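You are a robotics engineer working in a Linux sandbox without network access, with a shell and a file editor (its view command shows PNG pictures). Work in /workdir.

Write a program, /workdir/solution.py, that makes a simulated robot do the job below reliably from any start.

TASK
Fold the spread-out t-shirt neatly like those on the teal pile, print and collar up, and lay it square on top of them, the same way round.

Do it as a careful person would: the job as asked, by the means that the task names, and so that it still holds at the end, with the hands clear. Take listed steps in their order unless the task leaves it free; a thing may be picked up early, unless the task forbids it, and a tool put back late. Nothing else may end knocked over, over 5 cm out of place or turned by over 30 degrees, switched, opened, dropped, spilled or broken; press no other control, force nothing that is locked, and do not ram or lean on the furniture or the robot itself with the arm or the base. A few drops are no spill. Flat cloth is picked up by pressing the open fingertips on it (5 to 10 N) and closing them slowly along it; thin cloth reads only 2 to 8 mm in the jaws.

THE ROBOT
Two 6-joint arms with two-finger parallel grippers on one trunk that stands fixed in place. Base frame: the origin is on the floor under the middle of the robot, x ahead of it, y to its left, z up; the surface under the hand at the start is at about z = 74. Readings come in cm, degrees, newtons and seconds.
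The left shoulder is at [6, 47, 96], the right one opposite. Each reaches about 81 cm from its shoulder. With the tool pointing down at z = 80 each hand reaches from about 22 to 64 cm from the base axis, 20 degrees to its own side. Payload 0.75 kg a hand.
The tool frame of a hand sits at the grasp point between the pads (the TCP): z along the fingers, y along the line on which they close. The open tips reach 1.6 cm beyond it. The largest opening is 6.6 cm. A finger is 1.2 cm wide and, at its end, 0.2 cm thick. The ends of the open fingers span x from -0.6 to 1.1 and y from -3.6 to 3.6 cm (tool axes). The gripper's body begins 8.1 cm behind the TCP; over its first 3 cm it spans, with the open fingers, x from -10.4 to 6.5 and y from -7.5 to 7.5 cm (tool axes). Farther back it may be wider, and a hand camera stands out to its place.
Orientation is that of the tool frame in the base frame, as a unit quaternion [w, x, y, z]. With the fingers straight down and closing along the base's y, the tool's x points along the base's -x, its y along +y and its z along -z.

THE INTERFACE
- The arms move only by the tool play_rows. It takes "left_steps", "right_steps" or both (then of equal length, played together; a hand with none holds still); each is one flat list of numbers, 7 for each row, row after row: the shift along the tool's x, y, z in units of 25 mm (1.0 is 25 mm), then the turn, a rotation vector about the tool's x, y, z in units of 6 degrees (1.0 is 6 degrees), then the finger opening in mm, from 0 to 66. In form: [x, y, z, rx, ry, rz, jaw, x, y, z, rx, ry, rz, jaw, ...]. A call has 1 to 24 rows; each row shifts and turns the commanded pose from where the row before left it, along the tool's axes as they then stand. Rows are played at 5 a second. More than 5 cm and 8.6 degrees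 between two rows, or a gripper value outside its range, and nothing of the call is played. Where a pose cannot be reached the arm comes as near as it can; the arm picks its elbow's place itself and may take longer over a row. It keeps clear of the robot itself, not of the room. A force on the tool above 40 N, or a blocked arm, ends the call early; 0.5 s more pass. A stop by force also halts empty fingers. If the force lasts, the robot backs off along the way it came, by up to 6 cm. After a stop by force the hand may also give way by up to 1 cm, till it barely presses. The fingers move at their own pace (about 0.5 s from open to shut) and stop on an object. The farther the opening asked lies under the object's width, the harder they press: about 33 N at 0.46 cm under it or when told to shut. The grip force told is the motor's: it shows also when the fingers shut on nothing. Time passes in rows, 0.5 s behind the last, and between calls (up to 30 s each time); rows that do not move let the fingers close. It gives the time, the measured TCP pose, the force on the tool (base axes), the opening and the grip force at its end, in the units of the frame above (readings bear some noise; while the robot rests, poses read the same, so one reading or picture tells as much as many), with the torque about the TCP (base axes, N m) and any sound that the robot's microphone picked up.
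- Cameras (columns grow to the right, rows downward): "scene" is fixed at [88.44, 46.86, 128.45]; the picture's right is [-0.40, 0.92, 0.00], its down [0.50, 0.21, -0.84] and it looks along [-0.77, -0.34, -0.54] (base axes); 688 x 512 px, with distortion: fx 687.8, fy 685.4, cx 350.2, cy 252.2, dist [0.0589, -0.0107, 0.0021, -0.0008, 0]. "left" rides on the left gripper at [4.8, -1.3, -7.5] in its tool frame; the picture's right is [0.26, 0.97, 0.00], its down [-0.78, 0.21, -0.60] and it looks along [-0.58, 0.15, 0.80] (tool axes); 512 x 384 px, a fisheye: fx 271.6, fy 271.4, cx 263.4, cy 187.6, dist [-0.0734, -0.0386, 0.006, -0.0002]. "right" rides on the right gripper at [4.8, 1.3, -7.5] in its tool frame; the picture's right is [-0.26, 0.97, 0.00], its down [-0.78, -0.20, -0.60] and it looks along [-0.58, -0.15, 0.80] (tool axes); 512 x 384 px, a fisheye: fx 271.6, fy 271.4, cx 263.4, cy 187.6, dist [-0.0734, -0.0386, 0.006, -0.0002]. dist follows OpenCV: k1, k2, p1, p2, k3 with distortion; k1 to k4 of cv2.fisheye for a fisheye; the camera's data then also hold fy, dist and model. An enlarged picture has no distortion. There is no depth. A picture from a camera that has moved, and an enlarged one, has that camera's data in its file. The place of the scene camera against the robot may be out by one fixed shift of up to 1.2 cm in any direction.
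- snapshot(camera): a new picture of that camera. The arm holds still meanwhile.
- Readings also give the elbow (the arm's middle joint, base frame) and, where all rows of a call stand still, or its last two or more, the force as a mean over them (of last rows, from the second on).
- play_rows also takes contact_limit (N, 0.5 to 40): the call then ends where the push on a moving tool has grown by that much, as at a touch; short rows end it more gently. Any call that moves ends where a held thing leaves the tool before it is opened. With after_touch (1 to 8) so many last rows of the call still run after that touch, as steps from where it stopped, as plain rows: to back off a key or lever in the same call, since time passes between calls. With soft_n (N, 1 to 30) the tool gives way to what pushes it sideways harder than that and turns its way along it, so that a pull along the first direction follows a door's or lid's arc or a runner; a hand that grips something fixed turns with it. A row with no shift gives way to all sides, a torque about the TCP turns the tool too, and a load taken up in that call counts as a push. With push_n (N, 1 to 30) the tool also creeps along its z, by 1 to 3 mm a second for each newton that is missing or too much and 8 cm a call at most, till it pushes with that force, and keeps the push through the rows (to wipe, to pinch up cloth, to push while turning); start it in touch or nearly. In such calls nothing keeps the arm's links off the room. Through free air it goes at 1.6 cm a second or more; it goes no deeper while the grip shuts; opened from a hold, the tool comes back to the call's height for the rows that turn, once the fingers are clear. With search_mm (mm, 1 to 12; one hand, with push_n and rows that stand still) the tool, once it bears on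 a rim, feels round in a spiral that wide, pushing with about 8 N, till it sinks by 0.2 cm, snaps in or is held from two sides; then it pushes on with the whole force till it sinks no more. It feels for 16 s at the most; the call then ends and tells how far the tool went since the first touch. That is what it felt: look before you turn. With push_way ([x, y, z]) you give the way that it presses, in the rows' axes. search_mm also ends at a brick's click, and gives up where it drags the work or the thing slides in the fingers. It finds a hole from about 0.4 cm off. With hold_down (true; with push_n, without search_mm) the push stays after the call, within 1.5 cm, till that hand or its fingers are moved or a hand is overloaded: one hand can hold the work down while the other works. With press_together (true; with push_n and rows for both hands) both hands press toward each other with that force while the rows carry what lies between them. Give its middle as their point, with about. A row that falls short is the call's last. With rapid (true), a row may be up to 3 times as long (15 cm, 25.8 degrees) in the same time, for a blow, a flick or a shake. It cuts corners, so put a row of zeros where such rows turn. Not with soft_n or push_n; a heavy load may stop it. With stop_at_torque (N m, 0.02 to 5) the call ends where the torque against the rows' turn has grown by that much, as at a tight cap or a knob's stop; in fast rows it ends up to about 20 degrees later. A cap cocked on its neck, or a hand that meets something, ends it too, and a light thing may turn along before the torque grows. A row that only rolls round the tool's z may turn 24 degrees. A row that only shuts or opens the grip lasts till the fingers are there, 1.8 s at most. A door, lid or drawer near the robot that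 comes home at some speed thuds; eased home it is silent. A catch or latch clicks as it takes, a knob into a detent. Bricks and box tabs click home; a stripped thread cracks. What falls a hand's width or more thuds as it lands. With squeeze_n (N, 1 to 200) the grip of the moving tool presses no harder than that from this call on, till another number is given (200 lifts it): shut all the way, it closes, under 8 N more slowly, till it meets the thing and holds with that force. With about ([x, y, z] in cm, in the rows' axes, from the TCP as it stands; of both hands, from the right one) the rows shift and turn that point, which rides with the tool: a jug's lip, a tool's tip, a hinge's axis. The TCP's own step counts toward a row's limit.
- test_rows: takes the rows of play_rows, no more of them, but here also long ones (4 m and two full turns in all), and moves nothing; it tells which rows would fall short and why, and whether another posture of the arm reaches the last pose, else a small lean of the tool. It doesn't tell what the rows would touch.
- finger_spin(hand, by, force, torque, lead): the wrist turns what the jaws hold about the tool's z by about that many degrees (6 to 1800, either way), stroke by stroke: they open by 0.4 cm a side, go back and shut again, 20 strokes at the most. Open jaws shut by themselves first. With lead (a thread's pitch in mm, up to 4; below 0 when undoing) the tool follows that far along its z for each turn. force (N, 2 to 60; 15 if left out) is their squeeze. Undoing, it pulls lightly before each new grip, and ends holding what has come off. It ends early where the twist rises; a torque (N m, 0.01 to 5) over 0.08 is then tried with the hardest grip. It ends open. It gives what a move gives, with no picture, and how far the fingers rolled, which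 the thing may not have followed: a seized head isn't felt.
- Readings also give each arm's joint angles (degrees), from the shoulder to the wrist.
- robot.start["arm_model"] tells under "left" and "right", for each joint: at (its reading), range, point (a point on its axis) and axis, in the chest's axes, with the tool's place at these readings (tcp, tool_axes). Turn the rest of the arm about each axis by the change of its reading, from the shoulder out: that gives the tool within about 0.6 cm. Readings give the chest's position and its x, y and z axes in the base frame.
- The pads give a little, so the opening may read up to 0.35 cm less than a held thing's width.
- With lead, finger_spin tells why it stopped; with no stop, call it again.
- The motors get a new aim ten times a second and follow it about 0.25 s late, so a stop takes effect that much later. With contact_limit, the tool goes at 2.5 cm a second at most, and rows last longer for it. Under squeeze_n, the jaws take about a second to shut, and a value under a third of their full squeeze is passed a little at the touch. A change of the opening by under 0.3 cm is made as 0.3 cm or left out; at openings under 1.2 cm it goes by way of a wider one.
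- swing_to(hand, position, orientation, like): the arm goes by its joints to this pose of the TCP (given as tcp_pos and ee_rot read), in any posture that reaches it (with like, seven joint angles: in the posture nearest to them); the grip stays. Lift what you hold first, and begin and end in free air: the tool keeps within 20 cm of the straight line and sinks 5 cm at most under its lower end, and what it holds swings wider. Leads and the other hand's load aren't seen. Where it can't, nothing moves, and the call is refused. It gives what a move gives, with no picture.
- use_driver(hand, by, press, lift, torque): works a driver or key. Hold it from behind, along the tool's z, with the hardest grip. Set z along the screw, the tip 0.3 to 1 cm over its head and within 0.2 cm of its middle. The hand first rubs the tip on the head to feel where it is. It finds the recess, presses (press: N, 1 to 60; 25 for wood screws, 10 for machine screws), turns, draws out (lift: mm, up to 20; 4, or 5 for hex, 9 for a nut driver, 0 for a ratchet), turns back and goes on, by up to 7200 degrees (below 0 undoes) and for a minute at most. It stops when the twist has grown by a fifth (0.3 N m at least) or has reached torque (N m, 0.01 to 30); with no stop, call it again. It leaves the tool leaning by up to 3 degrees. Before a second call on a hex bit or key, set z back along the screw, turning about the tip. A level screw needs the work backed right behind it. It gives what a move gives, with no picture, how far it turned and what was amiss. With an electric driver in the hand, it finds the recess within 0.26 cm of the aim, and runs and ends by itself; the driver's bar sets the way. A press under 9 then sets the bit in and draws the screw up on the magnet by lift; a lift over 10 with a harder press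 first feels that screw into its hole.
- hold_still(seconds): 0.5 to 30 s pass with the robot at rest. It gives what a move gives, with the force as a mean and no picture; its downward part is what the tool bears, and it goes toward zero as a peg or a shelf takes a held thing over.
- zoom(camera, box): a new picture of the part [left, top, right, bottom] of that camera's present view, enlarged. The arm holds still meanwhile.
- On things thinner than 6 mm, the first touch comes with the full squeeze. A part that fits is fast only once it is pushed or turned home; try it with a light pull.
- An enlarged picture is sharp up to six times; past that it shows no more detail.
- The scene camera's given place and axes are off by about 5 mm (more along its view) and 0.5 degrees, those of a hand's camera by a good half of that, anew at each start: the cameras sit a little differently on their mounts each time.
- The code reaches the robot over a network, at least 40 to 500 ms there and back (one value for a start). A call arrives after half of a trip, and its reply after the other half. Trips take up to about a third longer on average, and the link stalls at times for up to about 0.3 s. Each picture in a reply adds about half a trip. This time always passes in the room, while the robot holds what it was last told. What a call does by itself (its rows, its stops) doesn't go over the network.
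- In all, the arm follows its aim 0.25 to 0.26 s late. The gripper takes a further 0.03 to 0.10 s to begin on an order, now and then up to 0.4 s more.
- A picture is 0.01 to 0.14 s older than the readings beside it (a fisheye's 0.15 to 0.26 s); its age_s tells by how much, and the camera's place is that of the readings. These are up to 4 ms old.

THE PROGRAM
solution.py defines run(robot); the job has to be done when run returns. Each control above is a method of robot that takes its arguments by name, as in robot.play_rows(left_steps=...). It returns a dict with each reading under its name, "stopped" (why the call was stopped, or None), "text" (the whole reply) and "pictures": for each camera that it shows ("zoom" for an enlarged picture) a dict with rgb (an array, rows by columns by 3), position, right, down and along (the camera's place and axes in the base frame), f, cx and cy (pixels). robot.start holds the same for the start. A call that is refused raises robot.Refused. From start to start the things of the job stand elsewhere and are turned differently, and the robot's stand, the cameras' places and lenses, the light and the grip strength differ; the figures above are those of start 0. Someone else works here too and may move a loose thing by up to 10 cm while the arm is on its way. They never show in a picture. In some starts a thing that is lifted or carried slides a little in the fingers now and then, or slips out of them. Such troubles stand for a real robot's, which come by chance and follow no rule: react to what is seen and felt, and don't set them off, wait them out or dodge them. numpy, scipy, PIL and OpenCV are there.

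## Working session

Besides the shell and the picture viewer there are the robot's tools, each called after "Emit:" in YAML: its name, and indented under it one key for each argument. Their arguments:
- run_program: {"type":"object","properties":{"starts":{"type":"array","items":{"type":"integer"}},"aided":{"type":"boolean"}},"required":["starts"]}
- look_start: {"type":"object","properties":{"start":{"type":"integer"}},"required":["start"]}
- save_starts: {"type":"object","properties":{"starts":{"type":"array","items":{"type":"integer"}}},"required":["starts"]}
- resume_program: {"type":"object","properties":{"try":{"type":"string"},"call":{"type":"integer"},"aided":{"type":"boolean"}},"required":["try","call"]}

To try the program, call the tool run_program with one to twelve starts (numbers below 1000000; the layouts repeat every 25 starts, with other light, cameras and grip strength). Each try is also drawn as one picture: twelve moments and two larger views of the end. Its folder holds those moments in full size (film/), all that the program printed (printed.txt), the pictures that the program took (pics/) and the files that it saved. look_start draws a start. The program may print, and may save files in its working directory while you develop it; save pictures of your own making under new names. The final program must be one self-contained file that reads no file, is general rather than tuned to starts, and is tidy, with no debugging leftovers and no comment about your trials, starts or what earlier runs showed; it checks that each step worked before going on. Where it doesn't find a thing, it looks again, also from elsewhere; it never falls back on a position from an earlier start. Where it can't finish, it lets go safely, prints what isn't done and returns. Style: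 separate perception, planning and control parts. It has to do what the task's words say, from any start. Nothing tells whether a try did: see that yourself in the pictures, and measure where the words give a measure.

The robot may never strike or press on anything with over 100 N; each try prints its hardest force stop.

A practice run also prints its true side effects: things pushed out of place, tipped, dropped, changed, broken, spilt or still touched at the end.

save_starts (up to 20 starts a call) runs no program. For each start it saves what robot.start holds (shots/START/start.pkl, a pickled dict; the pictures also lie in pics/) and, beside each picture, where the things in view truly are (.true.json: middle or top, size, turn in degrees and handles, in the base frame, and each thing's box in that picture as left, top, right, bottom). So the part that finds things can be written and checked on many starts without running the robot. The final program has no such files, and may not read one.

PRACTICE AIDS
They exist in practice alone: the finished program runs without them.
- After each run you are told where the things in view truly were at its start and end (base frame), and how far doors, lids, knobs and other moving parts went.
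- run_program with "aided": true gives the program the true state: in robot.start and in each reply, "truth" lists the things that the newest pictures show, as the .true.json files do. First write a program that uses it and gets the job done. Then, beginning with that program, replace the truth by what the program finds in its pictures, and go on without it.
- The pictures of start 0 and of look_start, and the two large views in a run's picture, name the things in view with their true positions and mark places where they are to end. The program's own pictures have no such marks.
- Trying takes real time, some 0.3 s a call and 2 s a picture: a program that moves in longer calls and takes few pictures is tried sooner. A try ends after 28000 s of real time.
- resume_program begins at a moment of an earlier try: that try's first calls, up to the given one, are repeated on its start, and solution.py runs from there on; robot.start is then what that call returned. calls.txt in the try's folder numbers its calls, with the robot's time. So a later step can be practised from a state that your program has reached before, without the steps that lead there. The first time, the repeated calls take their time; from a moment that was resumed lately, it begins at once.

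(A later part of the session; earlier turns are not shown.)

```bash
cd /workdir; ls; ls dev runs | head -100; cat dev/base.py
```

```text
dev
pics
runs
shots
solution.py
start0
dev:
base.py
cam.py
e1.py
e2.py
e3.py
e4.py
e5.py
e6.py
fe.py
grid.py
sheet.py

runs:
002_start1
003_start0
004_start3
004_start7
004_start8
005_start3
006_start0
006_start10
006_start3
006_start4
006_start6
006_start9
007_start0
007_start1
007_start10
007_start11
007_start2
007_start3
007_start4
007_start5
007_start6
007_start7
007_start8
007_start9
008_start0
008_start1
008_start10
008_start11
008_start2
008_start3
008_start4
008_start5
008_start6
008_start7
008_start8
008_start9
import time, pickle
import numpy as np, cv2
from scipy.spatial.transform import Rotation as Rot
HANDS=('left','right')
SH={'left':np.array([6,47,96.]),'right':np.array([6,-47,96.])}
R0=np.diag([-1.,1,-1])
TIP=1.6
import builtins
_LOG=[]
def print(*a,**k):
    if not _LOG: _LOG.append(open('log.txt','w'))
    builtins.print(*a,file=_LOG[0],flush=True)
def tool(yaw,tilt=0,roll=0):
    return Rot.from_euler('ZYX',[yaw,-tilt,roll],degrees=True).as_matrix()@R0
def qmat(q): return Rot.from_quat([q[1],q[2],q[3],q[0]]).as_matrix()
def bearing(h,p): return np.degrees(np.arctan2(p[1]-SH[h][1],p[0]-SH[h][0]))
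def wdist(h,p,R): return np.linalg.norm(np.asarray(p)-21.6*R[:,2]-SH[h])
def ik(h,p,R):
    """q1,q2,q4,q5,q6,q7 or None"""
    w=np.asarray(p)-21.6*R[:,2]-SH[h]; d=np.linalg.norm(w)
    if d>60.5: return None
    b=np.arctan2(w[1],w[0]); pol=np.arccos(w[2]/d)
    a1=pol-np.arccos((30.6**2+d*d-900)/(2*30.6*d)); a2=pol+np.arccos((900+d*d-30.6**2)/(60*d))
    M=Rot.from_euler('ZY',[b,a2]).as_matrix().T@R
    q5,q6,q7=Rot.from_matrix(M).as_euler('ZYZ',degrees=True)
    return np.array([np.degrees(b),np.degrees(a1)-11.3,np.degrees(a2-a1)+11.3,q5,q6,q7])
def reachable(h,p,R,m=1):
    q=ik(h,p,R)
    return q is not None and q[1]<70-3*m and q[2]>11.3+14*m and q[4]<126-3*m and abs(q[5])<175-3*m
def lean(h,p,R,lim=58.5,axis=None):
    """lean R outwards as little as needed"""
    b=np.radians(bearing(h,p)); ax=np.array([np.sin(b),-np.cos(b),0])
    if axis is not None: ax=axis*np.sign(axis@ax)
    for t in np.arange(0,56,1.):
        Q=Rot.from_rotvec(ax*np.radians(t)).as_matrix()@R
        if reachable(h,np.asarray(p),Q): break
    return Q
def P(xy,z): return np.array([xy[0],xy[1],z],float)
class Ctl:
    """poses are those of the fingertips"""
    def __init__(s,robot):
        s.robot=robot; s.r=robot.start; s.t0=time.time(); s.n=0; s.p={}; s.R={}; s.shots=[]
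        for h in HANDS: s.sync(h)
        s.j={h:min(66,s.r[h+'_opening']*10) for h in HANDS}
        for h in HANDS:
            if s.r[h+'_grasp_force']>10: s.j[h]=0
    def meas(s,h):
        R=qmat(s.r[h+'_ee_rot']); return np.array(s.r[h+'_tcp_pos'])+TIP*R[:,2],R
    def sync(s,h): s.p[h],s.R[h]=s.meas(h)
    def log(s,tag,hs=HANDS):
        r=s.r
        o=f"[{s.n} t={r['time_s']:.1f} real={time.time()-s.t0:.0f}] {tag} {r['stopped'] or ''}"
        for h in hs:
            p,R=s.meas(h); e=np.degrees(Rot.from_matrix(R@s.R[h].T).as_rotvec())
            o+=f"\n    {h[0]} p={p.round(1)} dp={(p-s.p[h]).round(1)} dR={e.round(1)} F={r.get(h+'_mean force',r[h+'_force'])} op={r[h+'_opening']} g={r[h+'_grasp_force']} q={[int(v) for v in r[h+'_joint angles']]}"
        for l in r['text'].split('\n'):
            if not l.startswith(('left_','right_','chest','time_s','left joints','right joints')): o+='\n    >> '+l
        print(o,flush=True)
    def play(s,seq,tag='',**kw):
        n=len(next(iter(seq.values()))); a=0; tries=0
        while a<n:
            args={}
            for h,poses in seq.items():
                rows=[]; todo=list(poses[a:a+24])
                for p,R,j in todo:
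                    d=s.R[h].T@((p-TIP*R[:,2])-(s.p[h]-TIP*s.R[h][:,2])); w=np.degrees(Rot.from_matrix(s.R[h].T@R).as_rotvec())
                    d*=min(1,4.95/max(np.linalg.norm(d),1e-9)); w*=min(1,8.5/max(np.linalg.norm(w),1e-9))
                    rows+=list(d/2.5)+list(w/6)+[float(np.clip(j,0,66))]
                    t=s.p[h]-TIP*s.R[h][:,2]+s.R[h]@d; s.R[h]=s.R[h]@Rot.from_rotvec(np.radians(w)).as_matrix()
                    s.p[h]=t+TIP*s.R[h][:,2]; s.j[h]=j
                args[h+'_steps']=[float(v) for v in rows]
            s.r=s.robot.play_rows(**args,**kw); s.n+=1
            s.log(tag,list(seq))
            st=s.r['stopped'] or next((k for k in s.r if 'out of reach' in k),None)
            if st:
                for h in seq: s.sync(h)
                if 'left the tool' in st and tries<4:
                    a+=int(st.split('row ')[1].split()[0].strip(':,'))-1; tries+=1; continue
                break
            if 'push_n' in kw:
                for h in seq: s.sync(h)
            a+=24
        return s.r
    def way(s,ways,step=4.5,turn=8,rest=0,nmin=1,tag='',**kw):
        seq={h:[] for h in ways}
        cur={h:(s.p[h],s.R[h],s.j[h]) for h in ways}
        for k in range(len(next(iter(ways.values())))):
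            nx={}
            for h in ways:
                p,R,j=ways[h][k]; c=cur[h]
                nx[h]=(c[0] if p is None else np.array(p,float),c[1] if R is None else R,c[2] if j is None else j)
            rv={h:Rot.from_matrix(cur[h][1].T@nx[h][1]).as_rotvec() for h in ways}
            n=max([nmin]+[int(np.ceil(max(np.linalg.norm(nx[h][0]-cur[h][0])/step,np.degrees(np.linalg.norm(rv[h]))/turn))) for h in ways])
            for i in range(1,n+1):
                u=i/n
                for h in ways:
                    seq[h].append((cur[h][0]*(1-u)+nx[h][0]*u,cur[h][1]@Rot.from_rotvec(rv[h]*u).as_matrix(),cur[h][2]*(1-u)+nx[h][2]*u))
            cur=nx
        for h in ways: seq[h]+=[cur[h]]*rest
        return s.play(seq,tag,**kw)
    def go(s,h,p=None,R=None,j=None,**kw): return s.way({h:[(p,R,j)]},**kw)
    def snap(s,cam):
        r=s.robot.snapshot(camera=cam); s.n+=1; s.r=r
        s.shots.append((cam,{k:v for k,v in r.items() if k!='text'}))
        print(f"[{s.n}] snap {cam} real={time.time()-s.t0:.0f}",flush=True)
        return r['pictures'][cam]
def things(r):
    t=r['truth']
    return t['things'] if isinstance(t,dict) else t
def shirt_truth(r): return [x for x in things(r) if 'own_corners' in x][0]
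class Frame:
    def __init__(s,o,yaw):
        s.o=np.array(o[:2],float); s.yaw=yaw; a=np.radians(yaw); s.u=np.array([np.cos(a),np.sin(a)]); s.v=np.array([-np.sin(a),np.cos(a)])
    def __call__(s,u,v,z=None):
        p=s.o+u*s.u+v*s.v
        return p if z is None else P(p,z)
    def inv(s,p): d=np.asarray(p)[...,:2]-s.o; return np.stack([d@s.u,d@s.v],-1)
def flat_frame(T):
    oc=np.array(T['own_corners']); hem=(oc[0]+oc[1])/2; u=np.array(T['neck'])-hem
    return Frame(hem,np.degrees(np.arctan2(u[1],u[0])))
def report(c,F):
    T=shirt_truth(c.r); print('TRUE',F.inv(np.array(T['own_corners']+[T['neck']])).round(1).tolist(),'z',[p[2] for p in T['own_corners']+[T['neck']]],'top',T['top_z'],'open',T.get('lies_open'))
    return T
LAY={47.7:0,44.8:1,49.1:2,41.2:3,49.2:4,44.2:5,49.4:6,42.5:7,45.2:8,43.5:10,43.7:11}
def layout(T): return 9 if T['centre'][:2]==[49.1,20.3] else LAY[T['centre'][0]]
def pile_truth(r): return max([x for x in things(r) if 'size' in x],key=lambda x:x['centre'][2])
KEY=np.array([(0,-16.65),(0,16.65),(34.6,25.2),(34.6,-25.2),(43.45,0)])
def fit_frame(T,idx,key=KEY):
    w=np.array(T['own_corners']+[T['neck']])[idx,:2]; m=key[idx]
    a=w-w.mean(0); b=m-m.mean(0)
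    yaw=np.degrees(np.arctan2((b[:,0]*a[:,1]-b[:,1]*a[:,0]).sum(),(a*b).sum()))
    return Frame(w.mean(0)-Frame((0,0),yaw)(*m.mean(0)),yaw)
def hover(c,G,z=74.3):
    """G: hand->(xy,R,jaw)"""
    c.way({h:[(P(g[0],z+7),g[1],g[2]),(P(g[0],z+1.2),None,None)] for h,g in G.items()},tag='hover')
def settle(c,G,n=4):
    """rows that take out the tracking error while the push finds the surface"""
    return {h:[(c.p[h]+(P(g[0],0)-c.meas(h)[0])*[1,1,0],c.R[h],c.j[h])]*n for h,g in G.items()}
def pinch(c,G,push=6,n=7,shift=None,z=74.3):
    hover(c,G,z); seq=settle(c,G,5)
    for h in G:
        p,R,j=seq[h][-1]; d=np.zeros(3) if shift is None else shift[h]
        seq[h]+=[(p+d*t+[0,0,.05*t],R,j*(1-t)) for t in np.linspace(0,1,n+1)[1:]]; seq[h].append(seq[h][-1])
    c.play(seq,'pinch',push_n=push)
def view(h,xy,yaw,z=109):
    for zz in np.arange(z,95,-2):
        R=tool(yaw); d=(zz+9-74)*.53-4.8
        p=P(np.array(xy)-d*np.array([np.cos(np.radians(yaw)),np.sin(np.radians(yaw))]),zz)
        if reachable(h,p,R): break
    return p,R,66
def look(c,xy,yaw,ryaw=35):
    up=lambda h:(c.p[h]+[0,0,5],lean(h,c.p[h]+[0,0,5],c.R[h]),None)
    c.way({'left':[up('left'),view('left',xy,yaw)],'right':[up('right'),(P((29,-14),103),tool(ryaw,0),66)]},tag='look',rest=0)
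    c.snap('left'); c.snap('right'); c.snap('scene')
def drag(c,F,G,pts,push=3,piv=(23,0),bulge=(0,0),step=1.7,stretch=0,z=74.3):
    dy=G.yaw-F.yaw; n=int(max(np.linalg.norm(G(*q)-F(*q)) for q in pts.values())*(1+abs(dy)/800)/step)+2
    fr=[]
    for t in np.linspace(0,1,n):
        cen=F(*piv)*(1-t)+G(*piv)*t+np.array(bulge)*np.sin(np.pi*t); H=Frame((0,0),F.yaw+dy*t); fr.append(Frame(cen-H(*piv),H.yaw))
    seq={}; mid=np.mean(list(pts.values()),0)
    for h,q in pts.items():
        b=bearing(h,fr[n//2](*q)); e=np.array(q)-mid; e=e/max(np.linalg.norm(e),1e-6)*stretch/2
        seq[h]=[(f(*(q+e*min(1,i/3)),z+1.2),lean(h,f(*q,z-1),tool(b+f.yaw-fr[n//2].yaw)),0) for i,f in enumerate(fr)]
    G0={h:(s[0][0],s[0][1],0) for h,s in seq.items()}
    hover(c,G0,z); st=settle(c,G0,5)
    c.play({h:(st[h]+s[1:])[:24] for h,s in seq.items()},'drag',push_n=push)
    if n+4>24: c.play({h:[(P(p,c.p[h][2]),R,j) for p,R,j in (st[h]+s[1:])[24:]] for h,s in seq.items()},'drag',push_n=push)
def near_yaw(h,p,yaw,period=180):
    b=bearing(h,p); return b+(yaw-b+period/2)%period-period/2
def side_fold(c,F,sg,var,vf=9.0):
    op,ins,k,keep,push=var
    g={'right':(2.0,sg*(16.65-ins)),'left':(29.8+.5*ins,sg*(23.5-.87*ins))}
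    Rg={}
    for h,q in g.items():
        R=tool(near_yaw(h,F(*q),F.yaw)); Rg[h]=lean(h,F(q[0],q[1],73),R,axis=R[:,1])
    sh=-sg*keep*op/20
    pinch(c,{h:(F(*q),Rg[h],op) for h,q in g.items()},push,shift={h:P(F.v*sh,0) for h in g})
    c.snap('left'); c.snap('right'); report(c,F)
    seq={h:[] for h in g}
    for h,q in g.items():
        a0=q[1]+sh; a1=2*sg*vf-q[1]+sh; d=(a0-a1)/2
        for a in np.linspace(0,np.pi,14)[1:]:
            p=F(q[0],(a0+a1)/2+d*np.cos(a),75+abs(d)*k*np.sin(a)+.4*a/np.pi)
            seq[h].append((p,lean(h,p,Rg[h]),0))
    c.way(seq,tag='fold')
    c.way({h:[(None,None,25)] for h in g},tag='open')
```

View /workdir/pics/s.png

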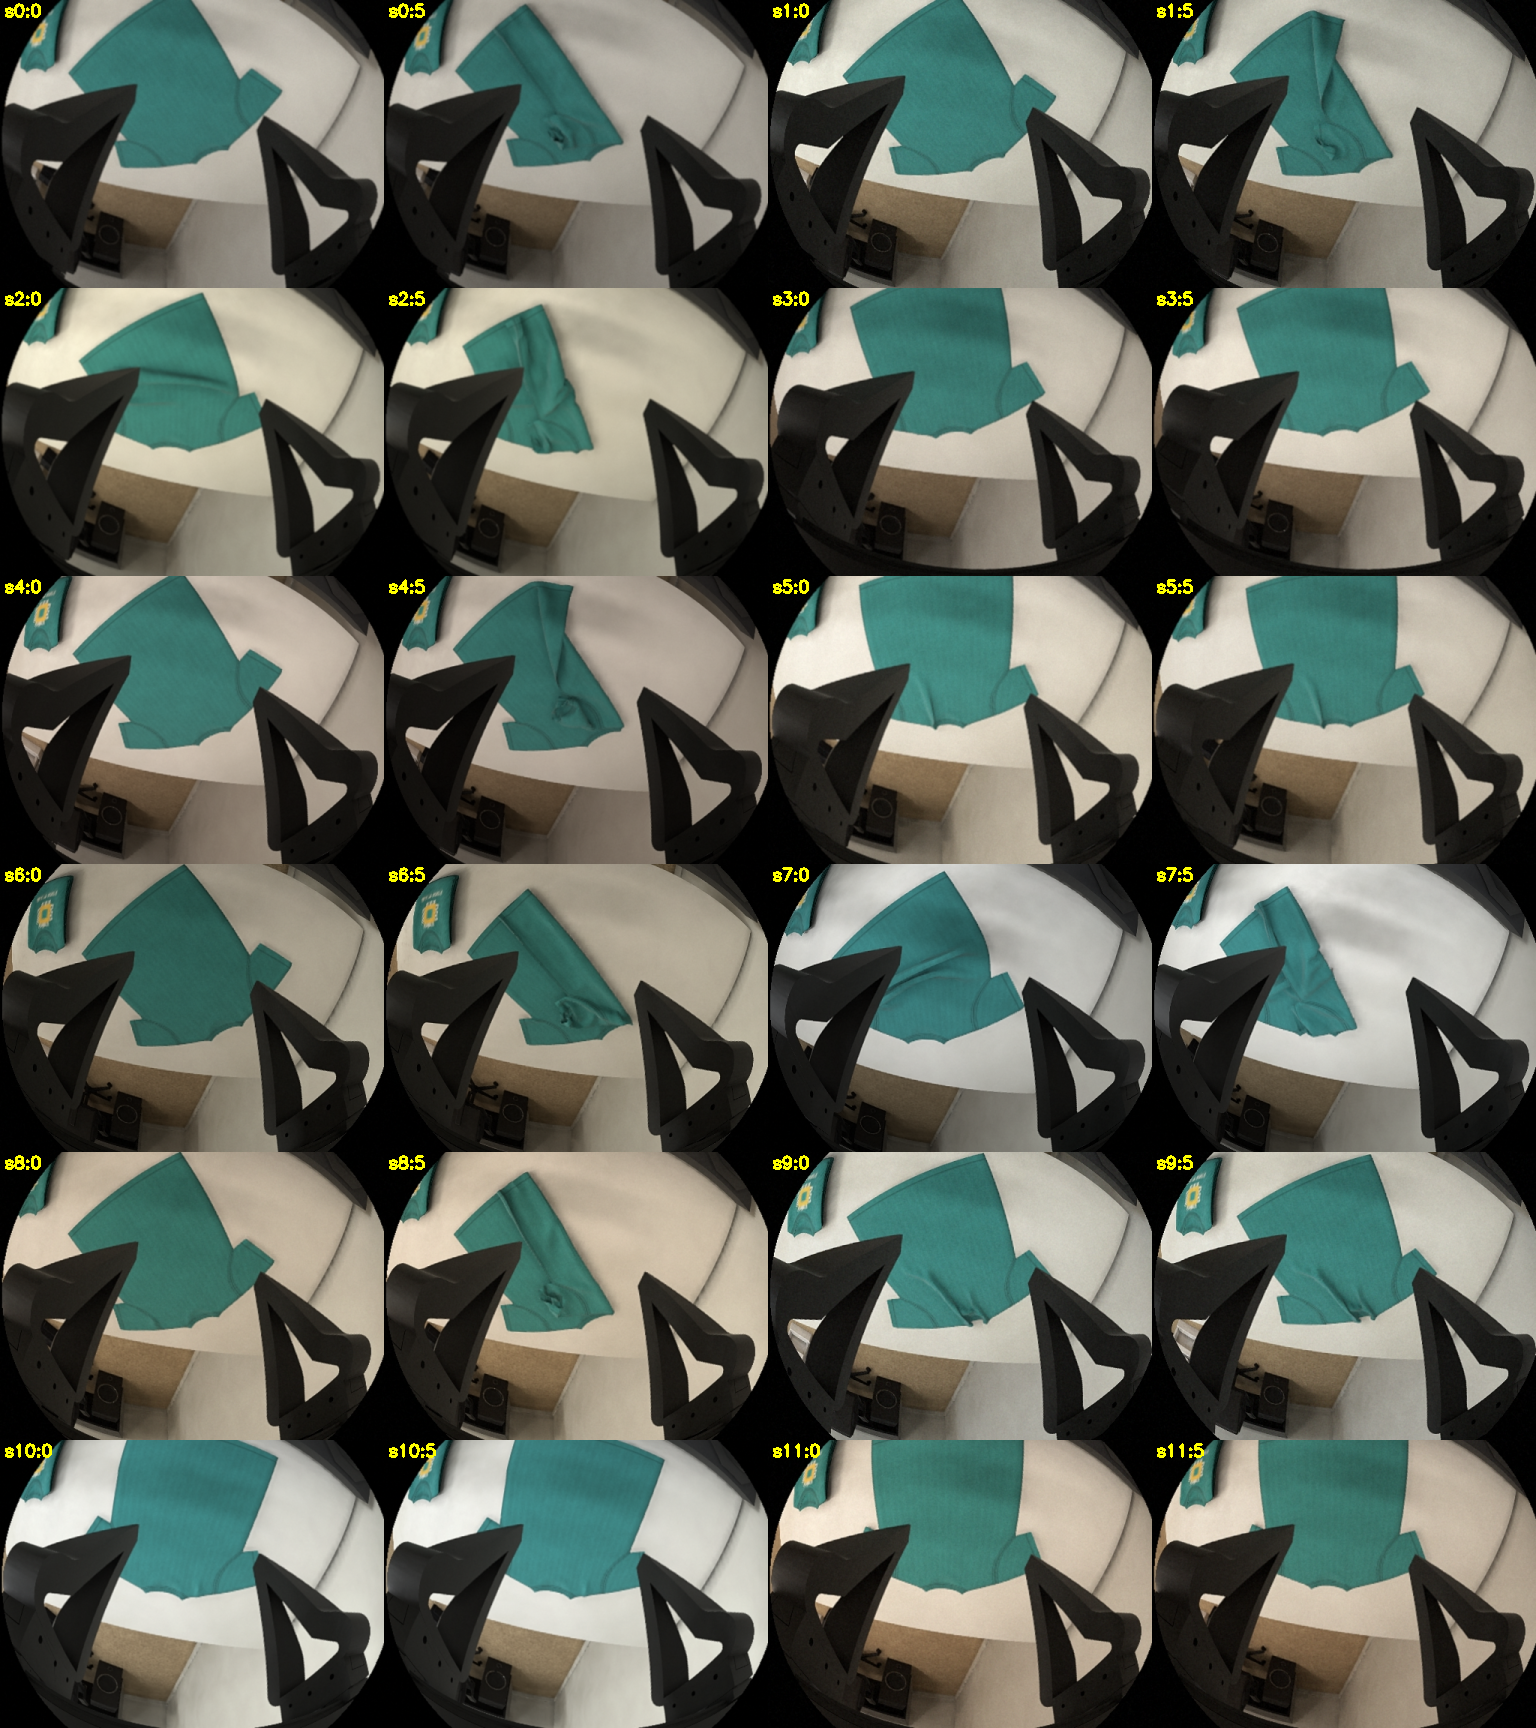

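```bash
cd /workdir; cat dev/e6.py; for s in 3 5 9 10 11; do echo == $s; head -20 runs/008_start$s/log.txt | cut -c1-260; done
```

```text
DR={0:((41,6),(12,-14),0),1:((41,6),(12,-14),1.5),2:((38,-13),(6,-13),0),3:((38,-13),(6,-13),1.5),4:((38,13),(12,-14),1),5:((41,-6),(8,-14),1),
    6:((41,6),(6,-14),1),7:((41,0),(14,-14),1),8:((36,-16),(8,-14),1),9:((41,-6),(12,-14),1),10:((41,6),(12,-14),3),11:((39,-10),(4,-10),1)}
FV={0:(40,1.0,.8,0,6),1:(40,1.0,.8,1,6),2:(30,.7,.8,0,6),3:(40,.5,.8,0,6),4:(40,.0,.8,0,6),5:(50,.5,.8,0,6),
    6:(40,.5,.8,1,6),7:(40,.5,.6,.5,4),8:(40,1.5,.8,0,6),9:(30,.3,.8,0,4),10:(40,.5,1.0,.5,6),11:(50,0,.8,.5,6)}
def run(robot):
    c=Ctl(robot); T=shirt_truth(robot.start); F=flat_frame(T); k=layout(T); print(DR[k],FV[k])
    G=Frame((38.5,0),50)
    drag(c,F,G,{'left':DR[k][0],'right':DR[k][1]},stretch=DR[k][2])
    look(c,(53,17),0); T=report(c,G); F=fit_frame(T,[0,1,2]); report(c,F); print(F.o,F.yaw)
    side_fold(c,F,1,FV[k])
    look(c,(53,17),0); report(c,F)
    pickle.dump((robot.start,c.shots),open('shots.pkl','wb'))
== 3
((38, -13), (6, -13), 1.5) (40, 0.5, 0.8, 0, 6)
[1 t=2.8 real=3] hover 
    l p=[55.8  1.1 75.4] dp=[-0.2 -0.  -0.1] dR=[0.5 0.3 0. ] F=[-3.6, 4.7, 1.7] op=0.0 g=25.6 q=[42, 64, 0, 41, 0, 48, -14]
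    r p=[24.2  1.6 76.4] dp=[0.2 0.3 0.9] dR=[ 0.6 -0.3 -0.2] F=[0.4, 0.9, 1.3] op=0.0 g=25.5 q=[69, 45, 0, 74, 0, 59, 42]
[2 t=6.5 real=40] drag 
    l p=[67.3  9.3 74.6] dp=[ -6.  -12.   -0.9] dR=[ 12.3   2.6 -22. ] F=[1.9, -3.0, 5.9] op=0.0 g=25.3 q=[31, 70, 0, 36, 1, 35, -1]
    r p=[36.9 -3.  74.1] dp=[-14.9   1.3  -1.4] dR=[ -5.6  10.3 -23.9] F=[-4.0, -5.0, 5.7] op=0.0 g=25.2 q=[54, 51, 0, 67, 0, 60, 0]
    >> left hand out of reach, approached as far as the arm can: row 15 (row 15: joint 2 at its end (1 is at the shoulder); short by 0.6 cm and 1.0 degrees)
[3 t=9.6 real=55] look 
    l p=[ 35.1  17.2 107.4] dp=[ 0.6  0.2 -1.6] dR=[1.4 1.1 0.9] F=[1.0, 0.4, -1.4] op=6.59 g=0.0 q=[45, 13, 0, 66, 0, 101, 46]
    r p=[ 29.3 -14.2 101.7] dp=[ 0.3 -0.2 -1.3] dR=[-1.5  0.7  0.3] F=[0.5, 0.8, -2.1] op=6.59 g=0.1 q=[54, 9, 0, 82, 0, 89, 19]
[4] snap left real=56
[5] snap right real=57
[6] snap scene real=59
TRUE [[-10.8, -1.9], [4.2, 27.7], [39.1, 18.2], [14.2, -24.7], [33.5, -7.5]] z [74.2, 74.2, 74.2, 74.2, 74.2] top 74.8 open 1.0
TRUE [[0.3, -16.4], [-0.5, 16.7], [34.8, 24.9], [33.1, -24.7], [42.0, -0.4]] z [74.2, 74.2, 74.2, 74.2, 74.2] top 74.8 open 1.0
[26.62664531  5.66204198] 21.716304907603924
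[7 t=12.8 real=61] hover 
    r p=[23.3 19.  81.8] dp=[ 0.8 -2.4  6.3] dR=[-2.6  2.8  1.2] F=[-0.9, -8.6, 2.5] op=4.0 g=0.0 q=[88, 70, 0, 30, -52, 65, 81]
    l p=[46.1 38.5 81.4] dp=[0.1 0.2 5.9] dR=[0.1 0.  1. ] F=[0.0, -0.6, 0.2] op=4.0 g=0.1 q=[12, 23, 0, 104, 0, 52, 34]
== 5
((41, -6), (8, -14), 1) (50, 0.5, 0.8, 0, 6)
[1 t=2.7 real=2] hover 
    l p=[61.9  8.5 75.5] dp=[0.2 0.5 0. ] dR=[0.9 0.2 0.3] F=[-5.6, 4.5, 1.6] op=0.0 g=23.2 q=[34, 64, 0, 42, 0, 46, -18]
    r p=[28.5  2.6 76.1] dp=[0.2 0.4 0.6] dR=[ 0.6 -0.2 -0.4] F=[-0.1, 0.4, 1.6] op=0.0 g=23.4 q=[65, 50, 0, 64, 0, 64, 42]
[2 t=6.1 real=34] drag 
    l p=[68.3 16.  74.7] dp=[ -1.3 -12.   -0.8] dR=[  5.4  -9.6 -28.7] F=[-5.9, 1.3, 5.4] op=0.0 g=23.4 q=[26, 70, 0, 32, 0, 49, -4]
    r p=[39.  -1.9 74.4] dp=[-15.1   1.4  -1.1] dR=[ -8.3  17.  -27.9] F=[-4.3, -5.2, 4.5] op=0.0 g=23.6 q=[53, 55, 0, 57, 0, 65, 4]
    >> left hand out of reach, approached as far as the arm can: row 13 (row 13: joint 2 at its end (1 is at the shoulder); short by 0.5 cm and 1.0 degrees)
[3 t=9.2 real=48] look 
    l p=[ 35.   17.1 107.5] dp=[ 0.5  0.1 -1.5] dR=[1.7 0.6 0.8] F=[-0.7, -0.2, -1.8] op=6.58 g=0.1 q=[46, 13, 0, 66, 0, 101, 47]
    r p=[ 29.5 -13.9 102. ] dp=[ 0.5  0.1 -1. ] dR=[-0.6  0.3  0.2] F=[2.7, 3.7, 0.9] op=6.58 g=0.1 q=[54, 9, 0, 82, 0, 88, 19]
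[4] snap left real=49
[5] snap right real=50
[6] snap scene real=52
TRUE [[-9.7, 0.6], [8.5, 28.4], [42.1, 16.0], [15.9, -24.7], [35.0, -9.1]] z [74.2, 74.2, 74.2, 74.2, 74.2] top 75.7 open 1.0
TRUE [[0.1, -16.5], [-0.2, 16.7], [34.6, 25.1], [35.5, -23.4], [42.7, 0.2]] z [74.2, 74.2, 74.2, 74.2, 74.2] top 75.7 open 1.0
[27.03961973  8.84544471] 16.224444049142665
[7 t=12.8 real=54] hover 
    r p=[25.6 17.6 84.8] dp=[ 1.1 -7.3  9.3] dR=[-4.9  9.5  3.4] F=[-0.8, -7.4, 0.7] op=5.17 g=0.2 q=[85, 69, 0, 21, -42, 73, 71]
    l p=[48.1 37.7 84.4] dp=[-1.4 -1.7  8.9] dR=[ 0.2  0.  -0.5] F=[0.5, -0.6, 1.7] op=5.28 g=0.1 q=[12, 23, 0, 97, 0, 59, 28]
== 9
((41, -6), (12, -14), 1) (30, 0.3, 0.8, 0, 4)
[1 t=2.9 real=9] hover 
    l p=[67.4 16.4 75.6] dp=[-0.2 -0.1  0.1] dR=[0.1 0.4 0.1] F=[-2.1, 1.1, 1.3] op=0.0 g=24.3 q=[26, 64, 0, 43, 0, 43, -16]
    r p=[39.9  5.3 76.4] dp=[0.1 0.3 0.9] dR=[ 0.5 -0.4 -0.1] F=[0.1, 0.9, 0.7] op=0.0 g=24.2 q=[57, 62, 0, 40, 0, 67, 29]
[2 t=7.2 real=61] drag 
    l p=[70.3 26.7 74.7] dp=[ 0.6 -1.3 -0.8] dR=[-0.4 -0.3 -0.8] F=[-8.4, 1.0, 6.0] op=0.0 g=24.4 q=[17, 69, 0, 32, 0, 56, 16]
    r p=[56.3  0.4 74.5] dp=[-0.5  0.6 -1. ] dR=[0.4 0.4 0.3] F=[0.3, 0.9, 0.3] op=0.0 g=24.6 q=[43, 64, 0, 46, 0, 37, -27]
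[3 t=10.6 real=76] look 
    l p=[ 35.1  17.2 107.4] dp=[ 0.6  0.2 -1.6] dR=[1.5 0.8 0.3] F=[0.9, -0.1, -2.1] op=6.6 g=0.0 q=[45, 13, 0, 66, 0, 101, 46]
    r p=[ 29.4 -14.3 102.3] dp=[ 0.4 -0.3 -0.7] dR=[-0.4 -0.5 -0.1] F=[2.8, 3.9, 1.4] op=6.57 g=0.1 q=[54, 8, 0, 83, 0, 88, 19]
[4] snap left real=78
[5] snap right real=79
[6] snap scene real=80
TRUE [[-1.4, -9.0], [7.8, 23.0], [43.8, 20.1], [31.5, -24.5], [43.2, -4.2]] z [74.2, 74.2, 74.2, 74.2, 74.2] top 76.4 open 1.0
TRUE [[0.4, -16.5], [-0.5, 16.8], [34.7, 24.9], [36.4, -21.3], [41.5, 1.5]] z [74.2, 74.2, 74.2, 74.2, 74.2] top 76.4 open 1.0
[35.33892084  6.85747361] 32.439816423174335
[7 t=14.7 real=84] hover 
    r p=[28.7 21.1 80.7] dp=[ 0.5 -0.6  5.2] dR=[-0.5  0.1 -0.2] F=[-1.2, -6.9, 1.6] op=3.0 g=0.1 q=[82, 70, 0, 33, -55, 49, 77]
    l p=[48.  42.9 78.2] dp=[-0.1  0.4  2.7] dR=[-0.1  0.2  1. ] F=[-1.4, -0.3, 2.1] op=3.04 g=0.1 q=[5, 28, 0, 102, 0, 49, 38]
    >> right hand out of reach, approached as far as the arm can: row 11 (row 11: the arm would meet the robot's body; short by 2.6 cm and 0.0 degrees)
== 10
((41, 6), (12, -14), 3) (40, 0.5, 1.0, 0.5, 6)
[1 t=2.8 real=3] hover 
    l p=[62.1 20.8 76.2] dp=[ 0.2 -0.3  0.7] dR=[ 0.  -0.1  0.3] F=[1.3, -0.3, 1.2] op=0.0 g=19.0 q=[25, 65, 0, 35, 0, 72, -20]
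    r p=[31.3  4.1 76.2] dp=[0.3 0.1 0.7] dR=[ 0.6 -0.3 -0.4] F=[-0.1, 1.4, 1.5] op=0.0 g=18.5 q=[63, 56, 0, 52, 0, 70, 42]
[2 t=5.7 real=26] drag 
    l p=[64.  24.3 74.3] dp=[  3.6 -12.4  -1.2] dR=[ -0.1  -6.9 -45.6] F=[0.1, -1.3, 5.2] op=0.0 g=18.4 q=[21, 69, 0, 30, 0, 73, -15]
    r p=[35.2  1.  73.9] dp=[-21.6   2.3  -1.6] dR=[-11.5  30.4 -41.1] F=[-1.4, -3.3, 4.7] op=0.0 g=18.5 q=[58, 57, 0, 56, 0, 66, 24]
    >> left hand out of reach, approached as far as the arm can: row 9 (row 9: joint 2 at its end (1 is at the shoulder); short by 0.9 cm and 3.0 degrees)
[3 t=9.1 real=44] look 
    l p=[ 35.4  17.2 107.8] dp=[ 0.9  0.2 -1.2] dR=[1.6 1.3 0.5] F=[0.2, -0.6, -1.0] op=6.6 g=0.1 q=[45, 14, 0, 64, 0, 103, 45]
    r p=[ 29.4 -13.6 101.9] dp=[ 0.4  0.4 -1.1] dR=[-0.4  0.1  0. ] F=[2.5, 2.9, 1.0] op=6.58 g=0.0 q=[55, 9, 0, 82, 0, 88, 20]
[4] snap left real=45
[5] snap right real=47
[6] snap scene real=49
TRUE [[-9.7, 12.2], [15.5, 33.9], [44.5, 13.4], [7.0, -19.3], [31.7, -8.9]] z [74.2, 74.2, 74.2, 74.2, 74.2] top 74.9 open 1.0
TRUE [[0.0, -16.6], [0.1, 16.7], [34.5, 25.2], [34.8, -24.5], [43.1, 0.8]] z [74.2, 74.2, 74.2, 74.2, 74.2] top 74.9 open 1.0
[22.65510953 17.03529677] 0.8225480902651318
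[7 t=14.7 real=52] hover 
    r p=[26.9 13.  90. ] dp=[  2.5 -20.2  14.5] dR=[-7.7 22.2 13.2] F=[-1.6, -5.0, 0.3] op=4.81 g=0.1 q=[80, 63, 0, 17, -30, 88, 62]
    l p=[46.9 33.1 90.6] dp=[-5.4 -7.4 15.1] dR=[0.2 0.5 0.4] F=[0.2, 0.6, 1.4] op=4.76 g=0.0 q=[18, 18, 0, 91, 0, 70, 20]
== 11
((39, -10), (4, -10), 1) (50, 0, 0.8, 0.5, 6)
[1 t=2.6 real=3] hover 
    l p=[59.9  4.1 75.3] dp=[-0.1  0.1 -0.2] dR=[0.5 0.6 0.2] F=[-6.4, 4.7, 1.2] op=0.0 g=16.7 q=[38, 64, 0, 44, 0, 41, -13]
    r p=[25.2  2.6 76.3] dp=[0.2 0.3 0.8] dR=[ 0.5 -0.1 -0.2] F=[0.9, 1.5, 2.0] op=0.0 g=16.2 q=[68, 48, 0, 69, 0, 62, 35]
[2 t=5.5 real=23] drag 
    l p=[66.6 10.  74.4] dp=[ -5.  -13.8  -1.1] dR=[  8.9  -5.7 -28.2] F=[0.3, -0.9, 1.2] op=0.0 g=16.6 q=[31, 70, 0, 35, 0, 41, -5]
    r p=[31.8 -0.5 74.2] dp=[-16.6   3.3  -1.3] dR=[ -2.    5.3 -29.1] F=[-3.9, -3.8, 7.0] op=0.0 g=16.7 q=[60, 50, 0, 69, 0, 59, 9]
    >> left hand out of reach, approached as far as the arm can: row 11 (row 11: joint 2 at its end (1 is at the shoulder); short by 1.0 cm and 2.0 degrees)
[3 t=8.5 real=36] look 
    l p=[ 34.5  17.1 107.5] dp=[ 0.   0.1 -1.5] dR=[ 0.9  0.6 -0. ] F=[0.2, 0.2, -1.0] op=6.6 g=0.1 q=[46, 12, 0, 68, 0, 100, 46]
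    r p=[ 29.5 -14.2 101.4] dp=[ 0.5 -0.2 -1.6] dR=[-1.7  0.8  0. ] F=[0.0, 0.5, -2.7] op=6.58 g=0.1 q=[54, 10, 0, 82, 0, 88, 19]
[4] snap left real=37
[5] snap right real=39
[6] snap scene real=40
TRUE [[-13.3, 4.5], [7.4, 30.5], [39.7, 14.6], [6.3, -22.6], [29.4, -9.9]] z [74.2, 74.2, 74.2, 74.1, 74.2] top 75.0 open 1.0
TRUE [[0.2, -16.5], [-0.3, 16.7], [34.7, 25.0], [32.5, -25.0], [42.4, -0.4]] z [74.2, 74.2, 74.2, 74.1, 74.2] top 75.0 open 1.0
[23.2573348   8.90545119] 10.500532642294914
[7 t=11.8 real=42] hover 
    r p=[24.6 16.2 84.9] dp=[ 2.4 -9.4  9.4] dR=[-6.2 11.8  5.1] F=[-0.2, 1.5, 0.1] op=5.27 g=0.0 q=[85, 71, 0, 17, -40, 80, 71]
    l p=[45.7 33.5 86.4] dp=[-2.6 -4.  10.9] dR=[-0.4 -0.4 -2.1] F=[0.6, -0.6, 0.9] op=5.3 g=0.0 q=[18, 19, 0, 99, 0, 60, 26]
```

```bash
cd /workdir; cat dev/cam.py dev/grid.py; ls runs/008_start0 runs/008_start0/film; cat runs/008_start0/log.txt | cut -c1-260
```

```text
import numpy as np, cv2
from scipy.spatial.transform import Rotation as Rot
class Cam:
    def __init__(s,p):
        s.rgb=p.get('rgb'); s.pos=np.array(p['position'],float)
        M=np.array([p['right'],p['down'],p['along']],float).T
        u,_,vt=np.linalg.svd(M); s.R=u@vt
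        s.f=np.array([p['f'],p.get('fy',p['f'])]); s.c=np.array([p['cx'],p['cy']])
        s.model=p.get('model'); s.d=np.array(p.get('dist',[0]*5),float)
    def project(s,P):
        q=(np.asarray(P,float)-s.pos)@s.R
        if s.model=='fisheye':
            r=np.hypot(q[...,0],q[...,1]); th=np.arctan2(r,q[...,2]); t2=th*th
            k=s.d; td=th*(1+t2*(k[0]+t2*(k[1]+t2*(k[2]+t2*k[3]))))
            xy=q[...,:2]*(td/np.maximum(r,1e-9))[...,None]
            xy=np.where((th<1.3)[...,None],xy,1e3)
        else:
            x=q[...,0]/np.maximum(q[...,2],1e-3); y=q[...,1]/np.maximum(q[...,2],1e-3)
            k1,k2,p1,p2,k3=s.d; r2=x*x+y*y; g=1+r2*(k1+r2*(k2+r2*k3))
            xy=np.stack([x*g+2*p1*x*y+p2*(r2+2*x*x),y*g+p1*(r2+2*y*y)+2*p2*x*y],-1)
            xy=np.where((r2<1.0)[...,None],xy,1e3)
        return xy*s.f+s.c
    def ortho(s,z=74.2,x0=5,x1=90,y0=-60,y1=70,res=.2):
        xs=np.arange(x1,x0,-res); ys=np.arange(y1,y0,-res)
        X,Y=np.meshgrid(xs,ys,indexing='ij')
        uv=s.project(np.stack([X,Y,np.full_like(X,z)],-1)).astype(np.float32)
        return cv2.remap(s.rgb,uv[...,0],uv[...,1],cv2.INTER_LINEAR)
import sys,pickle,cv2,numpy as np,glob
# usage: grid.py run starts(comma) shotidx(comma) width cols
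run=sys.argv[1]; starts=sys.argv[2].split(','); idx=[int(v) for v in sys.argv[3].split(',')]; w=int(sys.argv[4]); cols=int(sys.argv[5])
ims=[]
for s in starts:
    st,sh=pickle.load(open(glob.glob(f'/workdir/runs/{run}*_start{s}/shots.pkl')[0],'rb'))[:2]
    for i in idx:
        try: c,r=sh[i]; im=list(r['pictures'].values())[0]['rgb'][:,:,::-1]
        except IndexError: im=np.zeros((3,4,3),np.uint8)
        im=cv2.resize(im,(w,w*3//4),interpolation=cv2.INTER_AREA)
        cv2.putText(im,f's{s}:{i}',(4,16),0,.55,(0,255,255),2); ims.append(im)
while len(ims)%cols: ims.append(ims[0]*0)
cv2.imwrite('/workdir/pics/s.png',np.vstack([np.hstack(ims[i:i+cols]) for i in range(0,len(ims),cols)]))
runs/008_start0:
calls.txt
film
film.png
log.txt
pics
printed.txt
shots.pkl
solution.py

runs/008_start0/film:
00_0s.png
01_7s.png
02_7s.png
03_11s.png
04_11s.png
05_18s.png
06_18s.png
07_28s.png
08_28s.png
09_32s.png
10_32s.png
11_32s.png
((41, 6), (12, -14), 0) (40, 1.0, 0.8, 0, 6)
[1 t=2.6 real=3] hover 
    l p=[64.9 26.4 75.9] dp=[0.4 0.2 0.4] dR=[ 0.2 -0.3  0.3] F=[1.8, -1.0, 0.9] op=0.0 g=25.0 q=[19, 64, 0, 37, 0, 68, -16]
    r p=[39.   2.5 76.4] dp=[0.2 0.4 0.9] dR=[ 0.4 -0.3 -0.2] F=[0.9, 2.1, 1.7] op=0.0 g=24.8 q=[56, 65, 0, 35, 0, 79, 28]
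[2 t=6.8 real=53] drag 
    l p=[60.9 34.5 74.2] dp=[ 0.7 -0.7 -1.3] dR=[-0.1 -0.3 -0.8] F=[7.5, -2.5, 5.0] op=0.0 g=25.4 q=[12, 57, 0, 55, 0, 67, 17]
    r p=[56.5  0.8 74.6] dp=[-0.4  0.6 -0.9] dR=[ 0.7  0.2 -0.1] F=[2.0, 3.1, 3.6] op=0.0 g=24.5 q=[43, 65, 0, 44, 0, 37, -25]
[3 t=9.9 real=66] look 
    l p=[ 34.8  17.1 107.6] dp=[ 0.3  0.1 -1.4] dR=[1.5 0.8 0.8] F=[0.3, 0.2, -2.0] op=6.58 g=0.2 q=[46, 13, 0, 66, 0, 101, 47]
    r p=[ 29.4 -14.3 102.5] dp=[ 0.4 -0.3 -0.5] dR=[-0.8 -0.1  0.3] F=[3.1, 3.6, 1.8] op=6.61 g=0.0 q=[54, 8, 0, 82, 0, 89, 19]
[4] snap left real=67
[5] snap right real=68
[6] snap scene real=69
TRUE [[-0.4, -15.4], [1.0, 17.9], [36.3, 24.4], [32.8, -25.4], [42.9, -0.8]] z [74.2, 74.2, 74.2, 74.2, 74.2] top 74.8 open 1.0
TRUE [[0.1, -16.6], [-0.2, 16.7], [34.7, 25.1], [33.9, -24.9], [42.7, 0.3]] z [74.2, 74.2, 74.2, 74.2, 74.2] top 74.8 open 1.0
[37.76661241  1.03761513] 46.955321096302576
[7 t=13.5 real=73] hover 
    r p=[27.9 12.5 75.4] dp=[ 0.2 -0.7 -0.1] dR=[-0.7 -0.2  0.2] F=[0.3, -4.3, 1.1] op=3.95 g=0.0 q=[72, 62, 0, 43, -8, 60, 28]
    l p=[42.  39.  75.9] dp=[0.1 0.4 0.4] dR=[-0.1 -0.6  0.6] F=[1.4, -0.4, 1.7] op=4.03 g=0.0 q=[12, 24, 0, 116, 0, 38, 59]
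[8 t=18.4 real=160] pinch 
    r p=[28.5 14.1 74.6] dp=[ 1.   0.2 -1. ] dR=[ 0.5 -0.7  0.1] F=[-0.2, -2.4, 7.3] op=0.32 g=33.5 q=[72, 68, 0, 33, -8, 63, 27]
    l p=[41.9 38.7 74.2] dp=[ 0.1  0.5 -1.4] dR=[-0.  -0.5  0.9] F=[-1.8, 0.5, 8.5] op=0.28 g=33.0 q=[13, 27, 0, 116, 0, 35, 61]
[9] snap left real=164
[10] snap right real=167
TRUE [[-0.8, -14.4], [1.1, 16.4], [33.0, 25.4], [33.6, -24.1], [42.6, 1.0]] z [74.2, 74.2, 74.7, 74.2, 74.2] top 75.6 open 1.0
[11 t=22.3 real=198] fold 
    r p=[37.2  4.1 75. ] dp=[-0.2 -0.  -0.4] dR=[-0.3  0.1 -0. ] F=[1.0, 1.4, 2.5] op=0.32 g=32.8 q=[59, 52, 0, 64, -4, 47, 15]
    l p=[61.6 20.1 74.5] dp=[-0.2  0.1 -0.9] dR=[ 0.5  0.9 -0.2] F=[4.5, -1.4, 3.8] op=0.28 g=33.0 q=[25, 68, 0, 32, 0, 73, 72]
[12 t=28.0 real=263] open 
    r p=[37.1  3.9 74.7] dp=[-0.3 -0.2 -0.7] dR=[-0.4  0.5  0. ] F=[-0.47, -0.7, 1.44] op=2.52 g=0.0 q=[59, 52, 0, 64, -4, 47, 15]
    l p=[61.7 20.1 74.6] dp=[-0.1  0.1 -0.8] dR=[ 0.4  0.5 -0.2] F=[4.72, -2.17, 4.91] op=2.48 g=0.0 q=[25, 68, 0, 32, 0, 72, 72]
[13 t=31.0 real=295] look 
    l p=[ 34.5  16.7 107.5] dp=[ 0.  -0.3 -1.5] dR=[ 1.5  1.3 -0. ] F=[-0.6, 0.1, -2.3] op=6.54 g=0.1 q=[46, 13, 0, 66, 0, 102, 46]
    r p=[ 29.1 -13.8 101.8] dp=[ 0.1  0.2 -1.2] dR=[-1.2  0.7  0.3] F=[2.3, 4.2, 0.4] op=6.61 g=0.2 q=[55, 9, 0, 82, 0, 89, 19]
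[14] snap left real=296
[15] snap right real=298
[16] snap scene real=299
TRUE [[-0.4, -15.1], [-1.2, 0.5], [32.5, -4.3], [33.8, -22.0], [41.8, 3.0]] z [74.2, 75.5, 77.3, 74.2, 74.2] top 77.3 open 0.72
```

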